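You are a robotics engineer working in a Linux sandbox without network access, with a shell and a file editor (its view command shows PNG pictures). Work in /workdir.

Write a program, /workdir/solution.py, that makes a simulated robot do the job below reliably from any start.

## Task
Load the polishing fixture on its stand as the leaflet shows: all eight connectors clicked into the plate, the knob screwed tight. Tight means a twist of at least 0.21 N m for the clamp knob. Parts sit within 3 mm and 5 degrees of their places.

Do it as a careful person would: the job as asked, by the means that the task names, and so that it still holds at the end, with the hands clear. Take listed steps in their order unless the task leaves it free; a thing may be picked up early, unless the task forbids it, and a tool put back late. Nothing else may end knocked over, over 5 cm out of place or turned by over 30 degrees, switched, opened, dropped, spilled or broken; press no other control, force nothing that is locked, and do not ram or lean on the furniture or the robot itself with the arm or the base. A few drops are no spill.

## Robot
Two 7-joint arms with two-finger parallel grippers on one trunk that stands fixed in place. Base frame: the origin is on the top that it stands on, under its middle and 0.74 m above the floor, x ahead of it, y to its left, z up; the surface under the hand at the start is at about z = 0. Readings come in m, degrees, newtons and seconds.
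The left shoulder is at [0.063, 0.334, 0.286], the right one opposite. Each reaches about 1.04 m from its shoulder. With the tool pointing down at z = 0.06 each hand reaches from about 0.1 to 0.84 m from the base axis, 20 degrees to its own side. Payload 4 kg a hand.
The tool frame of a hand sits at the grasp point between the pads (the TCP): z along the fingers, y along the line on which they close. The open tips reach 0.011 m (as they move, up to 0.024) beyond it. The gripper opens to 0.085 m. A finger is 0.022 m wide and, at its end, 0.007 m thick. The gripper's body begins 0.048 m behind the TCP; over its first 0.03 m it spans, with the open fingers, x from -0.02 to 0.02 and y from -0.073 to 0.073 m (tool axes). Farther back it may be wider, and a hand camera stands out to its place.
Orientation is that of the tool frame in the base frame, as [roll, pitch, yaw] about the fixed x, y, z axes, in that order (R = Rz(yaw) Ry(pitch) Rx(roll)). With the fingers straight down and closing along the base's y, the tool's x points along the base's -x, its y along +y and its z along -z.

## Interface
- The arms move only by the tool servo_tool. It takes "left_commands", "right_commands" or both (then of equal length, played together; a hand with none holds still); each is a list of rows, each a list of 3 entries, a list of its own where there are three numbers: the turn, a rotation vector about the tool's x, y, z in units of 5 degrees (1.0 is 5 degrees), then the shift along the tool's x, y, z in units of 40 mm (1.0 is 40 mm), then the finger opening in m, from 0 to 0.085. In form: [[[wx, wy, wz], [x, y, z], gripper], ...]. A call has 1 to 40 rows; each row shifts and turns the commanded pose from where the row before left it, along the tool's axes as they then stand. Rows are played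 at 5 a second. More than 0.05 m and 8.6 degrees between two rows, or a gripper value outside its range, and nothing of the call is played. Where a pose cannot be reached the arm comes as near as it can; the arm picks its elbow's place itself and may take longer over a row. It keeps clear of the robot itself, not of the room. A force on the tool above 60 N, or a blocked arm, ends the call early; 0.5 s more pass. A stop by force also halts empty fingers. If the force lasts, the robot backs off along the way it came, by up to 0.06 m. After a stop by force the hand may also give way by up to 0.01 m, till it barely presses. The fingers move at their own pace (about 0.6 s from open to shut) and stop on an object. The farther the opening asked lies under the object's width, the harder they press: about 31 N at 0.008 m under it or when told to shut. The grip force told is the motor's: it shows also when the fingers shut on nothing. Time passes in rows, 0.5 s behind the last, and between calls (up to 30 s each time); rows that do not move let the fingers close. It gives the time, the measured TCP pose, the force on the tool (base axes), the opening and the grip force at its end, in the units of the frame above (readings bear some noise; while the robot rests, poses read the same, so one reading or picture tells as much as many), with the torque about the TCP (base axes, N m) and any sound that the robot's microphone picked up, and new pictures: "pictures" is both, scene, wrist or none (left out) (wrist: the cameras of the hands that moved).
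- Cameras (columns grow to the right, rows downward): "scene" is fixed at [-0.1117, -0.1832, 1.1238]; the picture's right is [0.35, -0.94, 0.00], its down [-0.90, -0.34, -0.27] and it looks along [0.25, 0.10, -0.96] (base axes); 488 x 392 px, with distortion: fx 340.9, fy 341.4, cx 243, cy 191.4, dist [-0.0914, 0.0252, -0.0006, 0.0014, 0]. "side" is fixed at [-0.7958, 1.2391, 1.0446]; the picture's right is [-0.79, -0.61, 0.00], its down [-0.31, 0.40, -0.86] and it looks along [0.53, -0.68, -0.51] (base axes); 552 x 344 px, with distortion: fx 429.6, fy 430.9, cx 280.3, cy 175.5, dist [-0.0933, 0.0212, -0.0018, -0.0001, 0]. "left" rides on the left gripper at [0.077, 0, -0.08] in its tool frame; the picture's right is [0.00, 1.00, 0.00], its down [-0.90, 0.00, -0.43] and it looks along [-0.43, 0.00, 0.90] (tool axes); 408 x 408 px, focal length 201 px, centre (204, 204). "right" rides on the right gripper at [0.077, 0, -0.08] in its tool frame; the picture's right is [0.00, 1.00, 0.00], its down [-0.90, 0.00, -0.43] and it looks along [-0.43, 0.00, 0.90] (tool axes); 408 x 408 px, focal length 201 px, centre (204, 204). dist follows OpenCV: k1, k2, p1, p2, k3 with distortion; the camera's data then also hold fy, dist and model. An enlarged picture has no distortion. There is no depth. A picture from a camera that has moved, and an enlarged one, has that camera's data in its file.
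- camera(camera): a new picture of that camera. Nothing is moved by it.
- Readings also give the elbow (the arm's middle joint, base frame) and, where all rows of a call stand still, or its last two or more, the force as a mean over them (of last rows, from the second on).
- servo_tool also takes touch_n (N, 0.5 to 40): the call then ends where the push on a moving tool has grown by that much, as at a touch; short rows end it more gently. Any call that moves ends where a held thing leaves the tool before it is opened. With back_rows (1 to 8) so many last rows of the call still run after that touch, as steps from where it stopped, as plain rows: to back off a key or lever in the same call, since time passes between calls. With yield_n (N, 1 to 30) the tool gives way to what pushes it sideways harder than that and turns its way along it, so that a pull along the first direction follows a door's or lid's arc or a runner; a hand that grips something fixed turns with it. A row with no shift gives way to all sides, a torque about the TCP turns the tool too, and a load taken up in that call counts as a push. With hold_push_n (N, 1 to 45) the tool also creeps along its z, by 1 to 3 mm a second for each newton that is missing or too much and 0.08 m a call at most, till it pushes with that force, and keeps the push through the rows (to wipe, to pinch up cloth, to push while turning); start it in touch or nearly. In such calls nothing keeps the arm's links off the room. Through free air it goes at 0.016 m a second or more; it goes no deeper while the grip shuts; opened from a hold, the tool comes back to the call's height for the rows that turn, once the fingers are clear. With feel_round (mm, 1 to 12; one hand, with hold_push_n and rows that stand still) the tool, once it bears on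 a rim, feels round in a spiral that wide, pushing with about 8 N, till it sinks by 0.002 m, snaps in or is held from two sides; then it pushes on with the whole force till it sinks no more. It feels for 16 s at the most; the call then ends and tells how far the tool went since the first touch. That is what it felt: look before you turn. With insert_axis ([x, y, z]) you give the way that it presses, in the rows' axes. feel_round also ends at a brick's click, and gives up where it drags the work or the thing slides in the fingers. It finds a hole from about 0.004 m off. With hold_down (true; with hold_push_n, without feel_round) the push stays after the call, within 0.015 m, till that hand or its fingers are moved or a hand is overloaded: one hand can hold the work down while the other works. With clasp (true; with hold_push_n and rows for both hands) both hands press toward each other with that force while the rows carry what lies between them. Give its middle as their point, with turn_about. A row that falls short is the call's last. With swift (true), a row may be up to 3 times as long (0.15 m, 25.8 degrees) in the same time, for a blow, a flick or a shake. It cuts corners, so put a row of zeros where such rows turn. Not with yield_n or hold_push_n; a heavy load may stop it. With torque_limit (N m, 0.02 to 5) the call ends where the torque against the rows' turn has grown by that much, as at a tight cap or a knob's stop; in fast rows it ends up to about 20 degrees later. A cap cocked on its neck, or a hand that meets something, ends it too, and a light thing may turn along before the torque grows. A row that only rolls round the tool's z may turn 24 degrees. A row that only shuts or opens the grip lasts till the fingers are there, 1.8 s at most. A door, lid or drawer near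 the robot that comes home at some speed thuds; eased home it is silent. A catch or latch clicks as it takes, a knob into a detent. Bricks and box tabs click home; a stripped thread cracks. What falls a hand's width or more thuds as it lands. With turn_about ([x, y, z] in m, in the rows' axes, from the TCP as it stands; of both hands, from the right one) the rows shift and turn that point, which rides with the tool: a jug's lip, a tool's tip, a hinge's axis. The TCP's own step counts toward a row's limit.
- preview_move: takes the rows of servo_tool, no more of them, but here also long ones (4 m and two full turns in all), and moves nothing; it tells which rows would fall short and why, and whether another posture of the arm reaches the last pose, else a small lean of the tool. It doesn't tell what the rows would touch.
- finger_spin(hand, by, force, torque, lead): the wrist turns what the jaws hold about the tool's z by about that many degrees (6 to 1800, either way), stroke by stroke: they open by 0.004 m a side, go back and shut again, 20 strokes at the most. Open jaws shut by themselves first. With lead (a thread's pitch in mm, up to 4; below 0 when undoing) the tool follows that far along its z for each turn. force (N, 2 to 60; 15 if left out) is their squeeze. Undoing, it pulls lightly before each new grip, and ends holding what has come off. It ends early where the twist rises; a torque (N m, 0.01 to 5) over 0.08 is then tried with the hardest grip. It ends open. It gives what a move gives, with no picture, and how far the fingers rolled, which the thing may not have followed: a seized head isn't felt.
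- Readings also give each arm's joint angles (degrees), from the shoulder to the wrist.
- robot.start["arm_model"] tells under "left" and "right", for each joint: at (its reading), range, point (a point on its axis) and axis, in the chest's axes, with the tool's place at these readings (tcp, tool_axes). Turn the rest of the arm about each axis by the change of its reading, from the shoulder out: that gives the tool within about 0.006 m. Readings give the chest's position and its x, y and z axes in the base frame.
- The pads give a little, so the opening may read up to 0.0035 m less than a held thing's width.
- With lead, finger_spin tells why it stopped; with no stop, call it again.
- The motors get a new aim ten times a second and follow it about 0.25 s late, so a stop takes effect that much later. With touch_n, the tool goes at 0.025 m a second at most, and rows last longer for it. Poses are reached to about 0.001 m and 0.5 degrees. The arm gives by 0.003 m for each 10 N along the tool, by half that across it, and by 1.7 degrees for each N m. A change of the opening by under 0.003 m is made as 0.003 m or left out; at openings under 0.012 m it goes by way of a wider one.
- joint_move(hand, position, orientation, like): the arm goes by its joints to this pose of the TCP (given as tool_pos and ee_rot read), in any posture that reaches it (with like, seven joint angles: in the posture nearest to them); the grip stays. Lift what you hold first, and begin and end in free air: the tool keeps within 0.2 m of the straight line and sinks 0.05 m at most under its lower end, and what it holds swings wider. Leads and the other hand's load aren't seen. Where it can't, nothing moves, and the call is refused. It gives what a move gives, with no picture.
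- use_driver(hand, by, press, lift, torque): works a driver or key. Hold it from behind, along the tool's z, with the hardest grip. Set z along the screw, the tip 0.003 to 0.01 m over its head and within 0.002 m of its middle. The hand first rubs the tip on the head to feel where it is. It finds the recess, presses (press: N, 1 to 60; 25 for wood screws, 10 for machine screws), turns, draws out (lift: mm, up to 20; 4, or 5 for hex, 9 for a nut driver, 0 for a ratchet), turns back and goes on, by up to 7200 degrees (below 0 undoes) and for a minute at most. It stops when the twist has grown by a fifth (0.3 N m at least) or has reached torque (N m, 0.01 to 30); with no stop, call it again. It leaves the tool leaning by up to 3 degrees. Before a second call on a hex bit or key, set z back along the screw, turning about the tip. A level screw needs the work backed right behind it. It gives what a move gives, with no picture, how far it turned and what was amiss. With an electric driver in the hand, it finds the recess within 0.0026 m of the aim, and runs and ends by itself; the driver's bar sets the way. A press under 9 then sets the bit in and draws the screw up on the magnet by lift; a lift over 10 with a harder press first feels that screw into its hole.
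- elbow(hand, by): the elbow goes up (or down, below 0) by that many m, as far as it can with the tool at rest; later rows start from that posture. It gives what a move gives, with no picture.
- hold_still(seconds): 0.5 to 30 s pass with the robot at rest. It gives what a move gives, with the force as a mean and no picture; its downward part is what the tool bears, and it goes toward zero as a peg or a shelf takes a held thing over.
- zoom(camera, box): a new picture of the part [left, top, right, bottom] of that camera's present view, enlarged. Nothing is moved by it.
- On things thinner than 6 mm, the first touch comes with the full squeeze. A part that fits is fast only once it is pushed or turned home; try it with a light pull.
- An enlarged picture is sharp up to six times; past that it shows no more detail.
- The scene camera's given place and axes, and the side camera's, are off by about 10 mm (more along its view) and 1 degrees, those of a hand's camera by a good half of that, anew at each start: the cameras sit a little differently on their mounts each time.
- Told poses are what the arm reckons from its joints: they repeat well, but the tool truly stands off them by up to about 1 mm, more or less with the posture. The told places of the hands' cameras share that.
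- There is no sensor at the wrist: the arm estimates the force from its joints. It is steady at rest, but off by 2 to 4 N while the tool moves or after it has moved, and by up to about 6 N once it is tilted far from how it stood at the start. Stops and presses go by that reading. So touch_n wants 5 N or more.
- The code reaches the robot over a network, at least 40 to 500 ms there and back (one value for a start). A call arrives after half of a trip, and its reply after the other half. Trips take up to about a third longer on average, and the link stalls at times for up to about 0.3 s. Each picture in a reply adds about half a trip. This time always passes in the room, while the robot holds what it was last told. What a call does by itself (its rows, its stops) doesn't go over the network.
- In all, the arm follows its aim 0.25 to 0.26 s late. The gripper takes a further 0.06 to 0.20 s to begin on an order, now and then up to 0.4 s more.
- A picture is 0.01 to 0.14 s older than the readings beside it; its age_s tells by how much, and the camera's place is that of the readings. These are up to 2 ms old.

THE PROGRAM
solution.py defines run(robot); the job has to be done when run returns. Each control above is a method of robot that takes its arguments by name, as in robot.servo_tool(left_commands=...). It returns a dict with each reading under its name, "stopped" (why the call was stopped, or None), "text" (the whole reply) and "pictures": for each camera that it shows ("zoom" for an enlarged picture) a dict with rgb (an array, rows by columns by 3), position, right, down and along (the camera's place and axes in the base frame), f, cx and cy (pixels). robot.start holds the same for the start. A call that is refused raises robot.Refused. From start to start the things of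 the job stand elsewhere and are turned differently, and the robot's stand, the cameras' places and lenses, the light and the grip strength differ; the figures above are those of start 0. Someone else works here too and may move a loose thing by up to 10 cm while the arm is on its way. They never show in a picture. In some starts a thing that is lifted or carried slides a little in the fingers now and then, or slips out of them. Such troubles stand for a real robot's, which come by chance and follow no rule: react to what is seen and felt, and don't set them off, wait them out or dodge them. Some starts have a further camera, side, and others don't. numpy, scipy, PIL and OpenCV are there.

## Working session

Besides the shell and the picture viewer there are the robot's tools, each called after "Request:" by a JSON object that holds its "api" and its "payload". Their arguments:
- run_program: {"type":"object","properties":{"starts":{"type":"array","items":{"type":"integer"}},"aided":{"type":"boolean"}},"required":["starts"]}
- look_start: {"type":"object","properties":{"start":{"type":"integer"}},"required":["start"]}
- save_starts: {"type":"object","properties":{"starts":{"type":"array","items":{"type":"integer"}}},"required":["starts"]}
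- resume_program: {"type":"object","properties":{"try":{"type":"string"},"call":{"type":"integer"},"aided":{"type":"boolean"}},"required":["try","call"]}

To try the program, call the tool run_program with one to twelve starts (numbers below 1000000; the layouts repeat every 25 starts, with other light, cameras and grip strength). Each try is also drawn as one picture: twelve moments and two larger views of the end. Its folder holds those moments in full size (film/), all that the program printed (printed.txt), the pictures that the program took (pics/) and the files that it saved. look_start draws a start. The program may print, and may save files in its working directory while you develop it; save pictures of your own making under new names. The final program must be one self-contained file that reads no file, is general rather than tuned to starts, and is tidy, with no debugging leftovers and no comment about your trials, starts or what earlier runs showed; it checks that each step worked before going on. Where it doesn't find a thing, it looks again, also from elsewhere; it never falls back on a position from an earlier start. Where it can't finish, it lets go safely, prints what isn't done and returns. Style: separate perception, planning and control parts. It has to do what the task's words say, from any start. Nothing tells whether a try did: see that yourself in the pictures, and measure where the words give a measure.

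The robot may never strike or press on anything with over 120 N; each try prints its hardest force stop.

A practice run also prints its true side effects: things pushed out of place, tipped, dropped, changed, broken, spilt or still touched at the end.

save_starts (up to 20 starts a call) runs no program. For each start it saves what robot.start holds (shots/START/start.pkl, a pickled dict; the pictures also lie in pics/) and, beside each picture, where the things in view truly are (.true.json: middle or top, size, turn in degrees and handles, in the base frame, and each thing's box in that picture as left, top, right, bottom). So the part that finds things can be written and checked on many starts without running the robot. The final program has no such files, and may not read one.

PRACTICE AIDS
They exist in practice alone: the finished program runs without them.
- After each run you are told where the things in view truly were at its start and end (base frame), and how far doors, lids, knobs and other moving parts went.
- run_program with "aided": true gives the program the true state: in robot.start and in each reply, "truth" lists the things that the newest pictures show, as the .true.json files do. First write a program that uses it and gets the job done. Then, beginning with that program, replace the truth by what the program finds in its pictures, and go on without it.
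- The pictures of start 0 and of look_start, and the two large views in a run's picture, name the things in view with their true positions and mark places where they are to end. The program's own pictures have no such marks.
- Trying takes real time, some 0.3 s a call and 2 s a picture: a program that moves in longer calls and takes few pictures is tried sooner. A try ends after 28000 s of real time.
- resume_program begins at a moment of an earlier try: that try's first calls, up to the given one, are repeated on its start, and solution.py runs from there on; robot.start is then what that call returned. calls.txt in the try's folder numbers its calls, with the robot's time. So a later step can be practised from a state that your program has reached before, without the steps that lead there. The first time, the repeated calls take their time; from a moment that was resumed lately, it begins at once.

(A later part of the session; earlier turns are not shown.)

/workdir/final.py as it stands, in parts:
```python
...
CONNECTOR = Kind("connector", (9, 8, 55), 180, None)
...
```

```bash
cd /workdir
cat src/a_geom.py src/b_view.py
```

```text
"""Load the polishing fixture: plate, eight connectors, boot guide, two ring weights, clamp knob.

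The file has four parts. Perception turns pictures into poses of parts, planning turns poses into
grasps and paths, control drives the arms, and the job runs the steps of the leaflet and checks each.
Lengths are in metres and angles in degrees, unless a name or a docstring says millimetres.
"""
import copy
import itertools
from dataclasses import dataclass, field, replace
from functools import partial

import cv2
import numpy as np
from scipy import ndimage
from scipy.optimize import linear_sum_assignment
from scipy.spatial.transform import Rotation

cv2.setNumThreads(1)

MM = 1e-3
UP = np.array([0.0, 0.0, 1.0])
WIDEST = 0.085


# ======================================================================================================
# Geometry
# ======================================================================================================

def frame(position=(0, 0, 0), turn=None):
    pose = np.eye(4)
    pose[:3, 3] = position
    if turn is not None:
        pose[:3, :3] = turn
    return pose


def turning(vector):
    """The matrix of a rotation vector in degrees."""
    return cv2.Rodrigues(np.radians(np.asarray(vector, float)))[0]


def rotations(axis, angles):
    cross = np.cross(np.eye(3), axis)
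    angles = np.radians(angles)[..., None, None]
    return np.eye(3) + np.sin(angles) * cross + (1 - np.cos(angles)) * (cross @ cross)


def turn_vector(turn):
    return Rotation.from_matrix(turn).as_rotvec(degrees=True)


def upright(x, y, z=0.0, yaw=0.0):
    return frame((x, y, z), turning((0, 0, yaw)))


def inverse(pose):
    return frame(-pose[:3, :3].T @ pose[:3, 3], pose[:3, :3].T)


def apply(pose, points):
    return np.asarray(points) @ pose[:3, :3].T + pose[:3, 3]


def shifted(pose, by):
    return frame(pose[:3, 3] + by, pose[:3, :3])


def yaw_of(pose):
    return np.degrees(np.arctan2(pose[1, 0], pose[0, 0]))


def turned_like(pose, other, period):
    """The pose spun by whole periods, or freely if there is none, until it is nearest to the other."""
    spin = yaw_of(inverse(pose) @ other)
    return pose @ upright(0, 0, 0, period * round(spin / period) if period else spin)


def lean_of(pose):
    return np.degrees(np.arccos(np.clip(pose[2, 2], -1, 1)))


def heading(angle):
    return np.array([np.cos(np.radians(angle)), np.sin(np.radians(angle)), 0.0])


def unit(vectors):
    return vectors / np.maximum(np.linalg.norm(vectors, axis=-1, keepdims=True), 1e-12)


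def apart(one, other):
    """The level distance between two poses."""
    return np.hypot(*(one[:2, 3] - other[:2, 3]))


def pointing_down(yaw, tilt=0.0):
    """Tool axes with the camera side towards yaw; a positive tilt raises the camera side."""
    return turning((0, 0, yaw)) @ np.diag([1.0, -1.0, -1.0]) @ turning((0, tilt, 0))


def box(x, y, z):
    """The two corners of a box whose ranges are given in millimetres."""
    return np.sort(np.array([x, y, z], float), axis=1).T * MM


def box_corners(low, high):
    return np.array(list(itertools.product(*zip(low, high))))


def ring_points(radius, height, count=16):
    return np.array([radius * heading(angle) + height * UP for angle in np.arange(count) * 360 / count])


def finger_reach(gap):
    """How far the fingertips stand beyond the TCP."""
    return np.sqrt(57.15 ** 2 - (gap / 2 / MM - 5.6) ** 2) * MM - 32.35 * MM


def finger_boxes(gap):
    """The fingers, their links and the palm as boxes in the tool frame."""
    half, tip, shut = gap / 2 / MM, finger_reach(gap) / MM, 1 - gap / WIDEST
    spans = [(11, (half, half + 7), (tip - 12, tip)), (11, (half, half + 14), (tip - 42, tip - 11)),
             (20, (0, 20), (-80, -48)), (20, (0, 40), (-80, -62))]
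    for width, start, end in ((19.5, (half + 8.3, tip - 45.5), (13.2, -77)),
                              (14, (half + 25.7, tip - 51), (62 - 7 * shut, -87 + 24 * shut))):
        joints = np.linspace(start, end, 4)
        for ends in zip(joints, joints[1:]):
            spans.append((width, *zip(np.min(ends, axis=0) - 6.5, np.max(ends, axis=0) + 6.5)))
    return np.array([box((-width, width), side * np.array(y), z) for width, y, z in spans for side in (-1, 1)])


# ======================================================================================================
# Perception
# ======================================================================================================

SIGHT_LINE = frame((0.077, 0.0, -0.08), turning((0, -25.5, 0)))


def told_pose(picture):
    axes = np.stack([picture["right"], picture["down"], picture["along"]], axis=1)
    return frame(picture["position"], Rotation.from_matrix(axes).as_matrix())


class View:
    """A picture and the pose of its camera; a hand's picture also knows the tool's pose and the fingers' gap."""

    def __init__(self, picture, pose, tool=None, gap=None):
        self.image = picture["rgb"].astype(np.float32)
        self.pose, self.tool, self.gap = pose, tool, gap
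        self.focal = np.array([picture["f"], picture.get("fy", picture["f"])])
        self.centre = np.array([picture["cx"], picture["cy"]]) - 0.5
        self.distortion = picture.get("dist")
        self.size = np.array(self.image.shape[1::-1])
        self.free = np.ones(self.image.shape[:2], np.uint8)
        if gap is not None:
            for low, high in finger_boxes(gap):
                self.hide(apply(self.tool, box_corners(low - MM, high + MM)))

    @property
    def eye(self):
        return self.pose[:3, 3]

    def hide(self, points):
        """Leave out what lies behind a convex body."""
        pixels = np.clip(self.project(points), -1e4, 1e4)
        cv2.fillConvexPoly(self.free, cv2.convexHull(np.round(pixels).astype(np.int32)), 0)

    def project(self, points):
        local = (points - self.eye) @ self.pose[:3, :3]
        flat = local[..., :2] / np.maximum(local[..., 2:], 1e-4)
        if self.distortion is not None:
            k1, k2, p1, p2, k3 = self.distortion
            x, y = np.moveaxis(np.clip(flat, -2, 2), -1, 0)
            r2 = x * x + y * y
            scale = 1 + r2 * (k1 + r2 * (k2 + r2 * k3))
            flat = np.stack([x * scale + 2 * p1 * x * y + p2 * (r2 + 2 * x * x),
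                             y * scale + 2 * p2 * x * y + p1 * (r2 + 2 * y * y)], axis=-1)
        return flat * self.focal + self.centre

    def shows(self, pixels, border=2):
        inside = np.clip(pixels, border, self.size - 1 - border)
        column, row = np.moveaxis(inside.astype(int), -1, 0)
        return np.all(inside == pixels, axis=-1) & (self.free[row, column] > 0)

    def brightness(self):
        return np.log(self.image.mean(axis=2) + 15)

    def is_blue(self):
        image = cv2.GaussianBlur(self.image, None, 0.8)
        return (image @ np.float32([-0.5, -0.5, 1]) > 0.11 * (image.sum(axis=2) + 30)).astype(np.float32)

    def pixels_per_mm(self, point):
        return self.focal[0] * MM / max((point - self.eye) @ self.pose[:3, 2], 0.01)


def sample(image, pixels):
    return cv2.remap(image, pixels.astype(np.float32), None, cv2.INTER_LINEAR, borderMode=cv2.BORDER_REPLICATE)


class Outline:
    """Sample points on the edges of a part, in its own frame.

    Each has a tangent and an outward normal. Its contrast is 1 where the picture is brighter outside
    the edge, -1 where it is darker and 0 where either can be. Its facing is 1 if the edge shows only
    while its normal faces the camera, -1 if only while it faces away, and 0 if it always shows.
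    """

    def __init__(self, *pieces):
        self.rows = np.vstack(pieces)
        self.points = self.rows[:, 0:3] * MM
        self.tangents, self.normals = self.rows[:, 3:6], self.rows[:, 6:9]
        self.contrast, self.facing = self.rows[:, 9], self.rows[:, 10]


def edge_rows(points, tangents, normals, contrast, facing):
    ones = np.ones((len(points), 1))
    return np.hstack([points, ones * tangents, ones * normals, ones * contrast, ones * facing])


def line_edge(start, end, normal, count, contrast=0, facing=0):
    """Samples on a straight edge given in millimetres."""
    return edge_rows(np.linspace(start, end, count), unit(np.subtract(end, start, dtype=float)), normal, contrast, facing)


def circle_edge(centre, radius, count, contrast=0, facing=0):
    """Samples on a level circle given in millimetres."""
    normals = np.array([heading(angle) for angle in np.arange(count) * 360 / count])
    return edge_rows(np.add(centre, radius * normals), np.cross(UP, normals), normals, contrast, facing)


def polygon_edge(centre, sides, count, contrast=0, facing=0):
    """Samples on a level polygon; each side is (direction, distance, half length) in millimetres."""
    rows = []
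    for direction, distance, half in sides:
        normal, along = heading(direction), heading(direction + 90) * half * 0.8
        middle = np.add(centre, normal * distance)
        rows.append(line_edge(middle - along, middle + along, normal, count, contrast, facing))
    return np.vstack(rows)


def rectangle_edge(centre, length, width, count, contrast=0, facing=0):
    sides = [(0, length / 2, width / 2), (90, width / 2, length / 2), (180, length / 2, width / 2), (270, width / 2, length / 2)]
    return polygon_edge(centre, sides, count, contrast, facing)


def block_edge(centre, length, width, height, count, contrast):
    """The silhouette of a block: its foot on the near sides, its top on the far ones."""
    return np.vstack([rectangle_edge(centre, length, width, count, contrast, 1),
                      rectangle_edge(np.add(centre, height * UP), length, width, count, contrast, -1)])


PROFILE_STEP = 0.5
SLOPE_KERNEL = (lambda s: (s * np.exp(-s * s / 1.3) / np.sum(s * s * np.exp(-s * s / 1.3)))[None])(np.arange(-5, 6) * PROFILE_STEP)
FAINTEST_EDGE = 2.0


def find_edges(view, outline, pose, window):
    """Look across each visible sample for an edge.

    Gives the samples' indices, the normals in the picture, the pixels found and whether one was found.
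    """
    points, turn = apply(pose, outline.points), pose[:3, :3].T
    normals = outline.normals @ turn
    pixels = view.project(points)
    visible = view.shows(pixels) & (outline.facing * np.sum((view.eye - points) * normals, axis=1) >= 0)
    index = np.flatnonzero(visible)
    if not len(index):
        return index, np.zeros((0, 2)), np.zeros((0, 2)), np.zeros(0, bool)
    points, pixels = points[index], pixels[index]
    along = unit(view.project(points + 1e-4 * outline.tangents[index] @ turn) - pixels)
    across = along[:, ::-1] * (1, -1)
    across *= np.where(np.sum(across * (view.project(points + 1e-4 * normals[index]) - pixels), axis=1) < 0, -1, 1)[:, None]
    reach = int(window / PROFILE_STEP) + 6
    offsets = np.arange(-reach, reach + 1) * PROFILE_STEP
    line = pixels[:, None] + across[:, None] * offsets[:, None]
    profile = sum(sample(view.image, line + side * along[:, None]) for side in (-1.2, 0, 1.2)) / 3
    slope = cv2.filter2D(profile, -1, SLOPE_KERNEL)[:, 5:-5]
    strength = np.sqrt(np.mean(slope ** 2, axis=2))
    left, middle, right, offsets = strength[:, :-2], strength[:, 1:-1], strength[:, 2:], offsets[6:-6]
    peak = (middle >= left) & (middle > right) & (middle > FAINTEST_EDGE)
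    peak &= outline.contrast[index, None] * slope[:, 1:-1].sum(axis=2) >= 0
    merit = peak * np.sqrt(middle) * np.exp(-0.5 * (offsets / window) ** 2)
    best = np.arange(len(index)), merit.argmax(axis=1)
    nudge = 0.5 * (left[best] - right[best]) / np.minimum(left[best] - 2 * middle[best] + right[best], -1e-6)
    found = pixels + across * (offsets[best[1]] + PROFILE_STEP * np.clip(nudge, -1, 1))[:, None]
    return index, across, found, peak[best]


@dataclass
class Fit:
    """A fitted pose, the share of the visible samples that lie on an edge, and the share that is visible."""
    pose: np.ndarray
    score: float
    seen: float


def fit_outline(views, outline, pose, spread, windows, axes=None, tolerance=0.8):
    """Move an outline onto the edges in the views.

    spread tells how far the pose may be off along (mm) and about (degrees) the given axes, the base's
    by default. windows are the pixels searched to either side, round by round.
    """
    axes = np.eye(3) if axes is None else axes
    spread = np.maximum(spread, 1e-4)
    change = np.zeros(6)

    def moved(by):
        return frame(pose[:3, 3] + axes @ by[:3] * MM, turning(axes @ by[3:]) @ pose[:3, :3])

    def misses(by):
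        at = moved(by)
        return np.concatenate([np.sum((view.project(apply(at, outline.points[index])) - found) * across, axis=1)
                               for view, (index, across, found, _) in zip(views, edges)])

    for window in windows:
        edges = [find_edges(view, outline, moved(change), window) for view in views]
        found_any = np.concatenate([edge[3] for edge in edges])
        if found_any.sum() < 5:
            return Fit(moved(change), 0.0, 0.0)
        miss = misses(change)
        jacobian = np.stack([(misses(change + 0.01 * step) - miss) / 0.01 for step in np.eye(6)], axis=1)
        step = np.zeros(6)
        for scale in window * np.array([1.0, 0.5, 0.3, 0.2, 0.15, 0.15]):
            weight = found_any / (1 + ((miss + jacobian @ step) / scale) ** 2) ** 2 / max(scale, 0.6) ** 2
            normal = (jacobian.T * weight) @ jacobian + np.diag(spread ** -2.0)
            step = -np.linalg.solve(normal, (jacobian.T * weight) @ miss + change / spread ** 2)
        change += step
    on_edge = found_any & (np.abs(misses(change)) < tolerance)
    expected = len(views) * np.sum(np.where(outline.facing == 0, 1.0, 0.5))
    return Fit(moved(change), float(on_edge.mean()), len(on_edge) / expected)
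```

```bash
cd /workdir && cat src/c_parts.py src/d2_conn.py
```

```text
SOCKET_SPOTS = np.array([48 * heading(22.5 + 45 * k) for k in range(8)])
SLOT_SPOTS = np.array([(42 * (k - 1.5), 0, 0) for k in range(4)])


def slab_edge(length, width, height, chamfer, count, contrast):
    return block_edge((0, 0, chamfer), length, width, height - 2 * chamfer, count, contrast)


def pedestal_edge(height, distance):
    return polygon_edge((0, 0, height), [(11.25 + 22.5 * k, distance, 7.2) for k in range(16)], 2, -1)


def ring_outline(radius):
    return Outline(circle_edge((0, 0, 13.8), radius - 0.1, 48), circle_edge((0, 0, 14), 6.7, 20, 1, -1),
                   circle_edge((0, 0, 14), 6.7, 20, 0, 1))


STAND_OUTLINE = Outline(slab_edge(160, 110, 8, 2, 18, 1), pedestal_edge(30, 36.3), pedestal_edge(29, 37.3))
PLATE_OUTLINE = Outline(circle_edge((0, 0, 10), 64.92, 80, 0, -1), circle_edge((0, 0, 10), 64.92, 40, 0, 1),
                        *[block_edge(spot + 10 * UP, 15.22, 14.2, 3, 4, 1) for spot in SOCKET_SPOTS],
                        *[circle_edge((side * 26, 0, 10), 4.58, 12) for side in (-1, 1)])
GUIDE_OUTLINE = Outline(circle_edge((0, 0, 4), 62, 80, 0, -1), circle_edge((0, 0, 0), 62, 80, 0, 1),
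                        *[circle_edge(spot + 4 * UP, 5.25, 12, 1) for spot in SOCKET_SPOTS])
HOLDER_OUTLINE = Outline(slab_edge(170, 44, 8, 1.5, 10, 0), *[rectangle_edge(spot + 17 * UP, 16.78, 15.8, 4, -1) for spot in SLOT_SPOTS])
KNOB_OUTLINE = Outline(circle_edge((0, 0, 14), 15.5, 60, 1, -1), circle_edge((0, 0, 6), 15.85, 60, 1, 1))
KNOB_CAP_OUTLINE = Outline(circle_edge((0, 0, 17.4), 12.3, 40), circle_edge((0, 0, 16.2), 13.52, 40), circle_edge((0, 0, 6), 15.85, 30, 1, 1))


def open_fingers_outline(gap):
    """The edges of both open fingertips that the hand's own camera sees, in the tool frame."""
    half = gap / 2 / MM
    pieces = []
    for side in (-1, 1):
        def at(x, out, z):
            return x, side * (half + out), z
        pieces += [line_edge(at(-10.73, 0, -24), at(-10.73, 0, 4), (-1, 0, 0), 20, 1),
                   line_edge(at(-5.5, 0, 11.32), at(5.5, 0, 11.32), (0, 0, 1), 10, 1),
                   line_edge(at(11.24, 1.53, -24.5), at(11.24, 1.5, 3), (0, side, 0), 20, 1),
                   line_edge(at(11.24, 6.57, -24.5), at(11.24, 6.53, -3), (0, side, 0), 16, -1),
                   line_edge(at(11.24, 2, -26), at(11.24, 5.5, -26), (0, 0, 1), 8),
                   line_edge(at(9.7, 1.5, 10), at(9.7, 5.5, 10), (0, 0, 1), 8),
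                   line_edge(at(6.5, 14.17, -22), at(6.5, 14.15, -12), (0, side, 0), 8, 1)]
    return Outline(*pieces)


def edge_support(view, channel, outline, poses, reach):
    """For each pose, how well a channel of the picture changes across the outline, reach pixels to either side."""
    grey = cv2.GaussianBlur(channel, None, reach / 2)
    turns = poses[:, :3, :3].transpose(0, 2, 1)
    points, normals = outline.points @ turns + poses[:, None, :3, 3], outline.normals @ turns
    pixels = view.project(points)
    across = unit(view.project(points + 1e-4 * outline.tangents @ turns) - pixels)[..., ::-1] * (1, -1)
    across *= np.sign(np.sum(across * (view.project(points + 1e-4 * normals) - pixels), axis=-1, keepdims=True)) * reach
    step = sample(grey, pixels + across) - sample(grey, pixels - across)
    step = np.where(outline.contrast == 0, np.abs(step), outline.contrast * step)
    visible = view.shows(pixels) & (outline.facing * np.sum((view.eye - points) * normals, axis=-1) >= 0)
    return np.mean(np.tanh(step / 0.3) * visible, axis=1)


def find_mount(views):
    """Where the camera truly sits on the hand, from enlarged views of the open fingers."""
    outline, tool = open_fingers_outline(views[0].gap), views[0].tool
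    for view in views:
        view.free[:] = 1
    across, along = np.arange(-10, 11) * 1.5 * MM, np.arange(-15, 16) * 2 * MM
    fits = []
    for depths in np.array_split(along, 10):
        shifts = np.array(list(itertools.product(across, across, depths))) @ views[0].pose[:3, :3].T
        poses = np.array([shifted(tool, shift) for shift in shifts])
        start = poses[np.argmax(sum(edge_support(view, view.brightness(), outline, poses, 5) for view in views))]
        fits.append(fit_outline(views, outline, start, (5, 5, 5, 0.7, 0.7, 0.7), (8, 6, 4, 3, 2, 2), tool[:3, :3]))
    best = max(fits, key=lambda fit: fit.score * fit.seen)
    return inverse(best.pose) @ views[0].pose, best.score


def board_outline():
    foot, top, side = np.array(LEAFLET_FOOT), np.array(LEAFLET_TOP), np.array([210.0, 0, 0])
    up = unit(top - foot)
    return Outline(line_edge(foot - 0.95 * side, foot + 0.95 * side, -up, 30), line_edge(top - 0.95 * side, top + 0.95 * side, up, 20),
                   *[line_edge(foot + sign * side + 10 * up, top + sign * side - 10 * up, (sign, 0, 0), 20) for sign in (-1, 1)])


LEAFLET_FOOT, LEAFLET_TOP = (0, -96.5, 2), (0, 54.5, 265)


@dataclass(frozen=True, eq=False)
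class Kind:
    """What a kind of part looks like.

    size is its length, width and height in mm, and it repeats after period degrees. A round part's
    profile lists radii and heights that enclose it. Its edges stray from its outline by rough mm.
    Shifted lengthwise by one of its echoes, it looks much the same.
    """
    name: str
    size: tuple
    period: float
    outline: Outline
    profile: tuple = ()
    rough: float = 0.3
    echoes: tuple = ()

    @property
    def is_round(self):
        return bool(self.profile)

    @property
    def radius(self):
        return (self.size[0] if self.is_round else np.hypot(*self.size[:2])) / 2 * MM

    def covers(self, point):
        """Whether a point, given in the part's frame, lies over its footprint."""
        return np.hypot(*point[:2]) < self.radius if self.is_round else np.all(np.abs(point[:2]) < np.multiply(self.size[:2], MM / 2))

    def hull(self, grow=0.0):
        """Points that enclose the part, with grow mm to spare."""
        if self.is_round:
            return np.vstack([ring_points(radius + grow, height) for radius, height in self.profile]) * MM
        length, width, height = np.add(self.size, (2 * grow, 2 * grow, grow))
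        return box_corners((-length / 2, -width / 2, -grow), (length / 2, width / 2, height)) * MM


STAND = Kind("stand", (160, 110, 40), 180, STAND_OUTLINE)
HOLDER = Kind("connector holder", (170, 44, 17), 180, HOLDER_OUTLINE, echoes=(-42, 42))
PLATE = Kind("polishing plate", (130, 130, 95), 180, PLATE_OUTLINE, ((65, 0), (65, 13), (6, 95)))
GUIDE = Kind("boot guide", (124, 124, 28.5), 45, GUIDE_OUTLINE, ((62, 0), (62, 4), (15, 28.5)))
LARGE_RING = Kind("large ring weight", (56, 56, 14), 0, ring_outline(28), ((28, 0), (28, 14)))
SMALL_RING = Kind("small ring weight", (42, 42, 14), 0, ring_outline(21), ((21, 0), (21, 14)))
KNOB = Kind("clamp knob", (32, 32, 18), 0, KNOB_OUTLINE, ((16, 0), (16, 18)), 0.5)
CONNECTOR = Kind("connector", (9, 8, 55), 180, None)
LEAFLET = Kind("leaflet", (420, 193, 265), 360, board_outline())


CONNECTOR_BODY = np.vstack([box_corners((-2.6, -2.1, 0), (2.6, 2.1, 1)), box_corners((-3.8, -3.3, 24), (3.8, 3.3, 25)),
                            box_corners((-4.5, -3.5, 1.9), (4.5, 3.5, 24.3)), box_corners((-4, -4, 1.9), (4, 4, 24.3))])
CONNECTOR_BOOT = np.vstack([ring_points(4.0, 26), ring_points(3.9, 34), ring_points(1.8, 55)])


def connector_outline(view, pose):
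    """The silhouette of a connector's body and boot tip as this view sees it."""
    eye = apply(inverse(pose), view.eye) / MM

    def pixels(points):
        return view.project(apply(pose, points * MM)).astype(np.float32)

    rows = []
    for piece, other in ((CONNECTOR_BODY, CONNECTOR_BOOT), (CONNECTOR_BOOT, CONNECTOR_BODY)):
        corners, cover = piece[cv2.convexHull(pixels(piece), returnPoints=False)[:, 0]], cv2.convexHull(pixels(other))
        for start, end in zip(corners, np.roll(corners, 1, axis=0)):
            count = round(np.linalg.norm(end - start) / (1.8 if abs(end[2] - start[2]) > 5 else 0.7))
            if count and (piece is CONNECTOR_BODY or start[2] == end[2] == 55):
                normal, inset = unit(np.cross(end - start, eye - start)), (end - start) / count / 2
                edge = line_edge(start + inset, end - inset, normal * np.sign(normal @ (start - piece.mean(axis=0))), count)
                rows += [row for row, pixel in zip(edge, pixels(edge[:, :3])) if cv2.pointPolygonTest(cover, tuple(map(float, pixel)), True) < -2]
    return Outline(*rows)


def shows_connector(view, pose):
    """Whether the view is blue along a connector at this pose; None if it can't see there."""
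    pixels = view.project(apply(pose, np.outer(np.linspace(14, 42, 15), UP) * MM))
    pixels = pixels[view.shows(pixels)]
    return bool(sample(view.is_blue(), pixels[None]).mean() > 0.4) if len(pixels) > 5 else None


def guess_connector(view, near, reach):
    """The place within reach of a pose at which the view is bluest along a connector that stands on the table."""
    steps, blue = np.arange(-reach, reach, 1.5 * MM), view.is_blue() * view.free
    feet = np.stack(np.broadcast_arrays(near[0, 3] + steps, near[1, 3] + steps[:, None], 0.0), axis=-1)
    match = cv2.GaussianBlur(sum(sample(blue, view.project(feet + height * MM * UP)) for height in range(1, 55, 4)), None, 2)
    return frame(feet[np.unravel_index(match.argmax(), match.shape)], near[:3, :3])


def slid_poses(tool, pose, step):
    """The poses of a held part after it has slid sideways and down (mm) and swung between the pads, and those three amounts."""
    pads = frame(apply(tool, (0, 0, 0.018)), np.column_stack([np.cross(UP, tool[:3, 1]), tool[:3, 1], -UP]))
    ranges = np.arange(-6, 6.1, step), np.arange(-8, 16.1, step), np.arange(-10, 10.1, step) * 3
    slides = np.stack(np.meshgrid(*ranges), axis=-1).reshape(-1, 3)
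    moves = np.tile(np.eye(4), (len(slides), 1, 1))
    moves[:, :3, :3], moves[:, [0, 2], 3] = rotations(np.eye(3)[1], slides[:, 2]), slides[:, :2] * MM
    return pads @ moves @ np.linalg.inv(pads) @ pose, slides


def fit_between_pads(view, outline, pose, reach, twist, has_slid):
    """One view hardly tells a part's depth, so its height and its swing are kept unless it has slid."""
    scale = view.pixels_per_mm(pose[:3, 3])
    windows = np.maximum(np.array([reach, 0.6 * reach, 0.7, 0.4, 0.3]) * scale, 2)
    axes = np.column_stack([unit(np.cross(UP, view.tool[:3, 1])), view.tool[:3, 1], UP])
    return fit_outline([view], outline, pose, (1.5, 0.8, 1.5 * has_slid, 1.0, 3 * has_slid, twist), windows, axes, max(0.7, 0.2 * scale))


def connector_support(view, poses):
    """For each pose, how well the blue between the fingers begins and ends where that connector would.

    Its body fills three lines side by side, which a connector in the background doesn't. The top face of its boot
    is left out, because it may shine grey.
    """
    eye, step = apply(inverse(view.tool), view.eye), 0.05
    bearings = np.arange(15, 75, step)
    middle = np.outer(eye[2] + eye[0] / np.tan(np.radians(bearings)), UP)
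    pixels = view.project(apply(view.tool, [middle + (0, y * MM, 0) for y in (0, -3.3, 3.3)]))
    blue = sample(view.is_blue(), pixels)
    slope = ndimage.gaussian_filter1d(np.log(sample(view.image, pixels) + 15), 2, axis=1, order=1)
    edge = np.tanh(np.linalg.norm(slope, axis=2) / 0.06)
    edge = 0.4 * edge + 0.6 * ndimage.maximum_filter1d(edge, 15)
    local = inverse(view.tool) @ poses
    corners = np.vstack([CONNECTOR_BODY, CONNECTOR_BOOT[::4]]) * MM
    x, z = (local[:, axis, :3] @ corners.T + local[:, axis, 3:] - eye[axis] for axis in (0, 2))
    spans = np.clip((np.degrees(np.arctan2(-x, z)) - bearings[0]) / step, 15, len(bearings) - 16).astype(int)
    foot, face, tip = spans.min(axis=1), spans[:, -4:].min(axis=1) - 8, spans.max(axis=1)
    total, wide = np.cumsum(blue[0]), blue.min(axis=0)
    share = (total[face] - total[foot]) / np.maximum(face - foot, 20)
    return 4 * share + edge.max(axis=0)[foot] + edge[0, tip] + 0.7 * (wide[foot + 14] - wide[foot - 14]) - 0.4 * blue[0, tip + 14]


STEADY, AT_KNOWN_HEIGHT, ANY_SLIDE = (1.5, 0, 0), (3, 0, 9), (6, 16, 30)


def fit_held_connector(view, pose, leeway):
    """leeway limits how far it may have slid sideways, slid down and swung. Seen end on, it doesn't show that."""
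    poses, slides = slid_poses(view.tool, pose, 0.5)
    unlikely = 0.15 * np.linalg.norm(slides / (1.5, 6, 10), axis=1)
    unlikely += 0.6 * (leeway is ANY_SLIDE) * np.any(np.abs(slides) > STEADY, axis=1)
    unlikely[np.any(np.abs(slides) > leeway, axis=1)] = np.inf
    end_on = unit(view.eye - pose[:3, 3]) @ pose[:3, 2] > np.cos(np.radians(12))
    start = pose if end_on else poses[np.argmax(connector_support(view, poses) - unlikely)]
    view = copy.copy(view)
    view.free = np.ones_like(view.free)
    for side in (-1, 1):
        view.hide(apply(view.tool, [(x * MM, side * (view.gap / 2 + out * MM), finger_reach(view.gap) - back * MM)
                                    for x, back in ((-11, 36), (11, 36), (11, 2), (6, -0.5), (-11, 0)) for out in (-0.7, 7)]))
    return fit_between_pads(view, connector_outline(view, start), start, 1.2, 0.5, False)


def at_height(eye, pose, height):
    """The pose moved along the line of sight, which leaves it looking the same, until it has this height."""
    sight = pose[:3, 3] - eye
    return shifted(pose, sight * (height - pose[2, 3]) / sight[2])


def has_slid(before, after):
    """Whether two measures of a held part differ by more than their scatter."""
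    return np.linalg.norm(after[:3, 3] - before[:3, 3]) > 1.6 * MM or np.linalg.norm(after[:3, 2] - before[:3, 2]) > np.radians(2.8)


def fit_held(view, kind, pose, leeway=ANY_SLIDE):
    """Fit a part that was last seen at this pose in the fingers."""
    if kind is CONNECTOR:
        return fit_held_connector(view, pose, leeway)
    outline = KNOB_CAP_OUTLINE if kind is KNOB else kind.outline
    steady, slid = (fit_between_pads(view, outline, pose, 2.5, 2, free) for free in (False, True))
    if slid.score < 0.7:
        poses = slid_poses(view.tool, pose, 2)[0]
        support = edge_support(view, view.brightness(), outline, poses, max(1.5, 1.2 * view.pixels_per_mm(pose[:3, 3])))
        others = [fit_between_pads(view, outline, poses[k], 2.5, 2, True) for k in np.argsort(-support)[:8]]
        slid = max([slid, *others], key=lambda fit: fit.score + 0.1 * (fit is slid))
    return slid if has_slid(pose, slid.pose) and (slid.score > steady.score + 0.05 or has_slid(pose, steady.pose)) else steady
```

```bash
cd /workdir && cat src/d_search.py; cat lv.py; cat mkx.py
```

```text
def mat_share(view):
    """For each pixel, how much it looks like the bench mat: the greenest wide surface in the picture."""
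    image = cv2.GaussianBlur(view.image, None, 0.7)
    light = image.sum(axis=2) + 1
    tint = image / light[..., None]
    green = (tint @ (-0.6, 1, -0.4)) * (view.free > 0) * (light > 150)
    seeds = green >= np.percentile(green, 90)
    off = np.linalg.norm(tint - np.median(tint[seeds], axis=0), axis=2)
    return np.clip((0.04 - off) / 0.015, 0, 1).astype(np.float32) * (light > 0.42 * np.median(light[seeds]))


class TableMap:
    """A view laid flat on the table: 1 where something lies, -1 on the bare mat, 0 where it isn't shown."""

    def __init__(self, view, centre, reach, cell=2.5 * MM, height=8 * MM):
        steps = np.arange(-reach, reach, cell)
        self.cell, self.slack = cell, (1.5 + 1.2 / view.pixels_per_mm(np.append(centre[:2], 0))) * MM
        self.points = np.stack(np.broadcast_arrays(centre[0] + steps, centre[1] + steps[:, None], height), axis=-1)
        pixels = view.project(self.points)
        self.filled = ((1 - 2 * sample(mat_share(view), pixels)) * view.shows(pixels)).astype(np.float32)

    def stencil(self, length, width, is_round, yaw, band=12 * MM):
        half = int((np.hypot(length, width) / 2 + self.slack + band) / self.cell) + 1
        y, x = np.mgrid[-half:half + 1, -half:half + 1] * self.cell
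        along, across, _ = np.moveaxis(np.stack([x, y, 0 * x], axis=-1) @ turning((0, 0, yaw)), -1, 0)
        out = np.hypot(x, y) - length / 2 if is_round else np.maximum(np.abs(along) - length / 2, np.abs(across) - width / 2)
        inside = np.clip(-out / self.slack, 0, 1) * (out > -band)
        around = np.clip(out / self.slack - 0.3, 0, 1) * (out < self.slack + band)
        return ((inside / inside.sum() - around / around.sum()) / 2).astype(np.float32)

    def guesses(self, kind, count=3, least=0.6):
        """The poses at which the kind's footprint stands out best against the mat."""
        yaws = [0] if kind.is_round else np.arange(0, 180, 6)
        length, width = np.array(kind.size[:2]) * MM
        match = np.array([cv2.filter2D(self.filled, -1, self.stencil(length, width, kind.is_round, yaw),
                                       borderType=cv2.BORDER_CONSTANT) for yaw in yaws])
        best, poses = match.max(axis=0), []
        while len(poses) < count and best.max() > least:
            row, column = np.unravel_index(best.argmax(), best.shape)
            poses.append(upright(*self.points[row, column, :2], 0, yaws[match[:, row, column].argmax()]))
            best[np.linalg.norm(self.points - self.points[row, column], axis=-1) < max(0.7 * width, 0.04)] = 0
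        return poses


def best_yaws(view, kind, pose):
    """The turns of a plate or a guide at which its circle of eight sockets or holes matches the view."""
    shifts = list(itertools.product((-2 * MM, 0, 2 * MM), repeat=2))
    poses = np.array([pose @ upright(x, y, 0, yaw) for yaw in np.arange(0, 45, 3) for x, y in shifts])
    best = poses[edge_support(view, view.brightness(), kind.outline, poses, max(1.5, 2 * view.pixels_per_mm(pose[:3, 3]))).argmax()]
    return [best @ upright(0, 0, 0, yaw) for yaw in np.arange(0, kind.period, 45)]


def fit_on_table(view, kind, pose, any_yaw=False):
    """Fit a part that stands upright within a few millimetres of the pose."""
    scale = view.pixels_per_mm(pose[:3, 3])
    starts = [pose @ upright(shift * MM, 0) for shift in (0, *kind.echoes)]
    if any_yaw and kind.is_round and kind.period:
        starts = best_yaws(view, kind, pose)
    windows = np.maximum(np.array([5, 3, 1.5, 0.8, 0.5]) * scale, 2)
    spread = (4, 4, 0.7 * (kind.radius > 0.02), 0, 0, 4 if kind.period else 0)
    outline = kind.outline or connector_outline(view, pose)
    fits = [fit_outline([view], outline, start, spread, windows, tolerance=max(0.6, kind.rough * scale)) for start in starts]
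    return max(fits, key=lambda fit: fit.score * fit.seen)


LEANING = [(lean, direction) for lean in (8, 16, 24) for direction in range(0, 360, 45)]
LEDGES = (0, 8, 16, 30, 42)


def askew_guesses(view, kind, near, reach, count=6):
    """Poses near this one at which the rim of a round part shows best.

    It may lean on something, or lie level on a low ledge or at the height of that pose.
    """
    radius, height = kind.profile[1]
    rim, step = Outline(circle_edge((0, 0, height), radius, 28)), (1.5 + radius / 20) * MM
    rests = [frame(kind.radius * np.sin(np.radians(lean)) * UP, turning(lean * heading(direction))) for lean, direction in LEANING]
    rests += [frame(ledge * UP) for ledge in (*np.multiply(LEDGES, MM), near[2, 3])]
    spots = np.array(list(itertools.product(np.arange(-reach, reach, step), repeat=2))) + near[:2, 3]
    channels, blur, found = (view.brightness(), 0.4 * mat_share(view)), max(1.5, step / MM * view.pixels_per_mm(near[:3, 3])), []
    for rest in rests:
        poses = np.tile(rest, (len(spots), 1, 1))
        poses[:, :2, 3] = spots
        support = sum(edge_support(view, channel, rim, poses, blur) for channel in channels)
        found += [(support[k], poses[k]) for k in np.argsort(-support)[:2]]
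    return [pose for _, pose in sorted(found, key=lambda pair: -pair[0])[:count]]


def fit_askew(view, kind, near, reach):
    """Fit a round part that has come to rest on something, within reach of a pose."""
    scale = view.pixels_per_mm(near[:3, 3])
    windows, tolerance = np.maximum(np.array([5, 4, 3, 1.5, 0.8, 0.5]) * scale, 2), max(0.6, kind.rough * scale)
    rim = Outline(kind.outline.rows[np.hypot(*kind.outline.points[:, :2].T) > 0.95 * kind.radius])
    starts = [near]
    for guess in askew_guesses(view, kind, near, reach):
        guess = fit_outline([view], rim, guess, (4, 4, 4, 3, 3, 0), windows[:3]).pose
        starts += best_yaws(view, kind, guess) if kind.period else [guess]
    fits = [fit_outline([view], kind.outline, start, (4, 4, 5, 5, 5, 4 * bool(kind.period)), windows, tolerance=tolerance) for start in starts]
    return max(fits, key=lambda fit: fit.score * fit.seen * (fit.pose[2, 3] > -3 * MM))


def guess_leaflet(view):
    """The pose at which the board's foot and sides stand out best against the mat, facing the robot's side."""
    rows = LEAFLET.outline.rows
    sparse = Outline(rows[(rows[:, 2] < 150)][::2])
    sparse.contrast[:] = 1
    mat = mat_share(view) * 0.4
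    spots = np.array(list(itertools.product(np.arange(0.1, 0.9, 0.02), np.arange(-0.6, 0.6, 0.02), [0])))
    found = []
    for yaw in np.arange(-170, -10, 4):
        poses = np.tile(upright(0, 0, 0, yaw), (len(spots), 1, 1))
        poses[:, :3, 3] = spots
        support = edge_support(view, mat, sparse, poses, 16 * view.pixels_per_mm(np.array([0.4, 0, 0])))
        found.append((support.max(), poses[support.argmax()]))
    return [pose for _, pose in sorted(found, key=lambda pair: -pair[0])[:4]]


def fit_leaflet(views, pose, off):
    scale = min(view.pixels_per_mm(pose[:3, 3]) for view in views)
    windows = np.maximum(off * scale * np.array([1, 0.6, 0.35, 0.2, 0.1, 0.05]), 2)
    return fit_outline(views, LEAFLET.outline, pose, (off, off, off / 3, 0, 0, off / 8), windows, tolerance=1.2)


def mat_corners(view):
    """The corners of the part of the mat that the view shows, counter-clockwise."""
    table = TableMap(view, (0.3, 0), 1.1, 5 * MM, 0.0)
    bare = cv2.morphologyEx((table.filled < -0.8).astype(np.uint8), cv2.MORPH_OPEN, np.ones((4, 4)))
    count, labels, stats, _ = cv2.connectedComponentsWithStats(bare)
    wide = [k for k in range(1, count) if stats[k, cv2.CC_STAT_AREA] * table.cell ** 2 > 0.006]
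    hull = cv2.convexHull(table.points[np.isin(labels, wide)][:, :2].astype(np.float32))
    return cv2.approxPolyDP(hull, 0.012, True)[:, 0].astype(float)


def bench_frame(stand, leaflet):
    """The stand's frame, which is square with the bench, turned so that y points to the leaflet's side."""
    return stand @ upright(0, 0, 0, 0 if stand[:3, 1] @ leaflet[:3, 1] > 0 else 180)


def find_partition(corners, bench, leaflet):
    """The frame of the partition, which stands behind both the mat and the leaflet; y points through it."""
    feet = apply(leaflet, [(-0.21, 0.1, 0), (0.21, 0.1, 0)])[:, :2]
    return bench @ upright(0, np.max((np.vstack([corners, feet]) - bench[:2, 3]) @ bench[:2, 1]))


def placed_outline(kind, pose):
    rows = kind.outline.rows.copy()
    rows[:, 0:3] = apply(pose, kind.outline.points) / MM
    rows[:, 3:6], rows[:, 6:9] = kind.outline.tangents @ pose[:3, :3].T, kind.outline.normals @ pose[:3, :3].T
    return rows


def find_drift(view, landmarks):
    """The move that takes a fixed camera from its told place to the one from which it sees the (kind, pose) landmarks."""
    eye = frame(view.eye)
    outline = Outline(*[placed_outline(kind, inverse(eye) @ pose) for kind, pose in landmarks])
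    coarse = Outline(outline.rows[::3])
    steps = np.arange(-12, 13) * 4 * MM
    poses = np.array([shifted(eye, (x, y, 0)) for x in steps for y in steps])
    start = poses[edge_support(view, view.brightness(), coarse, poses, 2).argmax()]
    fit = fit_outline([view], outline, start, (10, 10, 15, 0.6, 0.6, 0.8), (5, 4, 3, 2, 2))
    return eye @ inverse(fit.pose), fit.score
# view logged pictures: python3 lv.py run n n n ... [-c cols] [-s scale] [-n (no overlay)]
from dev import *
G=globals(); load('a','b','c','d','d2','e','f','g')
CAMERA_MOUNT = frame((0.077, 0.0, -0.0796), np.array([[0, -0.90254, -0.43061], [1, 0, 0], [0, -0.43061, 0.90254]]))
KINDS={k.name:k for k in (STAND,HOLDER,PLATE,GUIDE,LARGE_RING,SMALL_RING,KNOB,CONNECTOR,LEAFLET)}
_C={}
def log(run):
    if run not in _C: _C[run]=pickle.load(open(f'/workdir/runs/{run}/log.pkl','rb'))
    return _C[run]
def view_of(e):
    pic=dict(e['pic'],rgb=cv2.imdecode(np.frombuffer(e['jpg'],np.uint8),1)[...,::-1])
    if 'pose' in e: return View(pic,e['pose'],e['tool'],e['gap'])
    if e['mount'] is None: return View(pic,e['drift']@told_pose(pic))
    T=told_pose(pic)@inverse(CAMERA_MOUNT); return View(pic,T@e['mount'],T,e['gap'])
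def picture(e,overlay=True,scale=1.0,gamma=1.0):
    v=view_of(e); im=cv2.resize((255*(np.clip(v.image[...,::-1],0,255)/255)**gamma).astype(np.uint8),None,fx=scale,fy=scale,interpolation=cv2.INTER_CUBIC)
    if overlay:
        for tag,name,pin,pout,s in e['fits']:
            k=KINDS[name]; o=KNOB_CAP_OUTLINE if k is KNOB and tag=='held' else k.outline or connector_outline(v,pout)
            im=draw(G,v,o,pout,scale=scale,im=im)
    cv2.putText(im,str(e['n']),(4,16),0,.55,(0,255,255),2)
    return im
if __name__=='__main__':
    a=sys.argv[1:]; opt=lambda k,d:(float(a.pop(a.index(k)+1)),a.remove(k))[0] if k in a else d
    c=int(opt('-c',3)); s=opt('-s',1.0); gm=opt('-g',1.0); ov='-n' not in a; a=[x for x in a if x!='-n']
    L=log(a[0]); mont([picture(L[int(n)-1],ov,s,gm) for n in a[1:]],'v/a.png',c,1)
# usage: python3 mkx.py START exp.py  -> solution.py = final + harness + exp (practice only)
import sys,pickle,numpy as np
s=pickle.load(open(f"shots/{sys.argv[1]}/start.pkl","rb"))
def plain(x):
    if isinstance(x,dict): return {k:plain(v) for k,v in x.items()}
    if isinstance(x,(np.ndarray,list,tuple)): return [plain(v) for v in x]
    return x.item() if isinstance(x,np.generic) else x
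pics={k:{a:plain(b) for a,b in p.items() if a!="rgb"} for k,p in s["pictures"].items()}
shapes={k:p["rgb"].shape for k,p in s["pictures"].items()}
keep={k:plain(s[k]) for k in s if k.startswith(("arm_model","chest","left_","right_"))}
H=f'''
S0={keep!r}
S0["pictures"]={pics!r}
for _k,_s in {shapes!r}.items(): S0["pictures"][_k]["rgb"]=np.zeros(_s,np.uint8)
def make_arms(robot):
    now=robot.start; robot.start=S0
    arms=[Arm(robot,s) for s in("left","right")]
    for a in arms: a.note(now); a.opening=0.0 if now[a.side+"_finger_force"]>5 else a.gap
    return arms
def truth(robot,cam,name):
    r=robot.camera(camera=cam)
    return [t for t in r.get("truth",[]) if name in str(t.get("name",t))]
'''
import p1
_,W,_=p1.build(int(sys.argv[1]))
H+=f"""
def make_world():
    kinds={{k.name:k for k in (STAND,HOLDER,PLATE,GUIDE,LARGE_RING,SMALL_RING,KNOB,LEAFLET)}}
    W=World([Thing(kinds[n],np.array(p)) for n,p in {[(t.kind.name,t.pose.tolist()) for t in W.things if t.kind.name!='connector']!r}],[],np.array({W.mat.tolist()}),np.array({W.partition.tolist()}))
    for h in W.all(HOLDER): W.things+=[Thing(CONNECTOR,frame((s+8*UP)*MM),h) for s in SLOT_SPOTS]
    return W
"""
open("solution.py","w").write(open("final.py").read()+open("debug.py").read()+H+open(sys.argv[2]).read()+"\n_run = xrun\n")
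```

```bash
cd /workdir && sed -n 150,185p runs/029_start30/debug.txt | cut -c1-150; python3 lv.py 029_start30 54 55 56 57 58 61 -n -c 3 -s 1
```

```text
[152 t200]   joint r  [ 171.  -479.   173.7] F[ 0.7 -1.6 -0.2] g16.9 dq4 q[-114.    9.  -41.  133.  -11.   54.  140.]   
[155 t200]   fit#55 connector [ 192.54 -467.17   -0.  ] d[ 1.24 -2.49 -0.  ] y74.2 s0.41/1.00
[156 t202]   joint r  [ 251.5 -480.   173.6] F[-1.  -2.  -1.9] g16.9 dq1 q[-98.  14. -44. 128. -11.  50. 121.]   
[159 t202]   fit#58 connector [ 191.59 -467.45    0.  ] d[-4.21 -2.77  0.  ] y76.1 s0.53/1.00
[159 t202] PICK connector right y0 t15 c7 [ 191.59 -467.45    0.  ]
[160 t205]   joint r  [ 191.2 -467.7  186.9] F[ 0.8 -0.9 -0.3] g16.9 dq3 q[-124.   10.  -67.  130.   -2.   56.  134.]   
[162 t205]   fit#60 connector [ 193.04 -467.31    0.  ] d[1.45 0.14 0.  ] y78.2 s0.58/1.00
[164 t207]   servo r  [ 193.1 -467.5   95.5] F[-0.1 -1.9 -1.6] g16.9   
[165 t207]   fit#61 connector [ 193.12 -467.05    0.  ] d[0.07 0.26 0.  ] y80.3 s0.41/1.00
[166 t209]   servo r  [ 193.2 -467.9  186.9] F[-1.  -1.6 -1.4] g16.9   
[166 t209] PRINT Setback: the connector isn't seen in its place.
[167 t211]   joint r  [ 183.7 -483.1  173.9] F[-1.8 -1.3 -2.3] g16.9 dq2 q[-112.   11.  -42.  132.  -10.   54.  136.]   
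[170 t211]   fit#64 connector [ 193.13 -467.62    0.  ] d[ 2.59 -2.3   0.  ] y79.5 s0.48/1.00
[171 t213]   joint r  [ 264.5 -483.7  173.3] F[ 0.4 -2.6 -0.2] g16.9 dq1 q[-96.  16. -44. 126. -10.  50. 118.]   
[174 t213]   fit#67 connector [ 191.86 -467.37    0.  ] d[-4.68 -2.05  0.  ] y80.0 s0.55/1.00
[174 t213] PICK connector right y0 t15 c7 [ 191.86 -467.37    0.  ]
[175 t216]   joint r  [ 191.6 -467.6  187.1] F[ 0.4 -1.9  0.4] g16.9 dq1 q[-105.    6.  -46.  130.   -7.   57.  143.]   
[177 t216]   fit#69 connector [ 193.03 -467.4    -0.  ] d[ 1.17 -0.04 -0.  ] y80.1 s0.52/1.00
[179 t218]   servo r  [ 193.3 -467.5   95.6] F[ 0.2 -1.3  0.4] g16.9   
[180 t218]   fit#70 connector [ 193.69 -467.28    0.  ] d[0.65 0.12 0.  ] y79.9 s0.43/1.00
[181 t220]   servo r  [ 193.2 -467.9  187.6] F[-0.5 -0.6 -1.1] g16.9   
[181 t220] PRINT Setback: the connector isn't seen in its place.
[182 t222]   joint r  [ 185.3 -472.6  274. ] F[ 0.5 -0.7 -2. ] g16.9 dq5 q[-101.  -12.  -16.  126.  -22.   75.  123.]   
[185 t222]   fit#73 connector [ 192.65 -468.37    0.  ] d[ 0.61 -1.47  0.  ] y80.6 s0.63/1.00
[185 t222] PICK connector right y0 t30 c1 [ 192.65 -468.37    0.  ]
[186 t226]   joint r  [ 191.7 -475.1  186.9] F[-1.3 -2.  -0.8] g16.9 dq1 q[-88.  17. -21. 123. -11.  67. 153.]   
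[188 t226]   fit#75 connector [ 193.37 -467.51   -0.  ] d[ 0.73  0.87 -0.  ] y80.1 s0.55/1.00
[190 t228]   servo r  [ 192.6 -474.2   95.3] F[-1.9 -2.1 -0.6] g16.9   
[191 t228]   fit#76 connector [ 193.27 -467.36   -0.  ] d[-0.1   0.14 -0.  ] y80.1 s0.48/1.00
[192 t231]   servo r {'touch_n': 9} [ 192.1 -474.7   41. ] F[-0.2 -1.1  0. ] g16.9   
[193 t232]   servo r  [ 192.1 -474.7   40.9] F[-0.3 -1.1 -0.2] g0.0   
[194 t234]   servo r  [ 192.1 -474.7   40.9] F[-0.2 -1.  -0.1] g16.9   
[195 t236]   servo r  [ 192.4 -474.3  186.7] F[-1.  -3.3 -1.6] g16.9   
[195 t236] PRINT Setback: the fingers didn't close on the connector.
[195 t236] PICK connector right y0 t15 c6 [ 193.27 -467.36   -0.  ]
[196 t240]   joint r  [ 193.3 -467.5  187.2] F[-0.6 -1.3  1.2] g16.9 dq1 q[-125.   42. -100.  130.   30.   66.   87.]   
```

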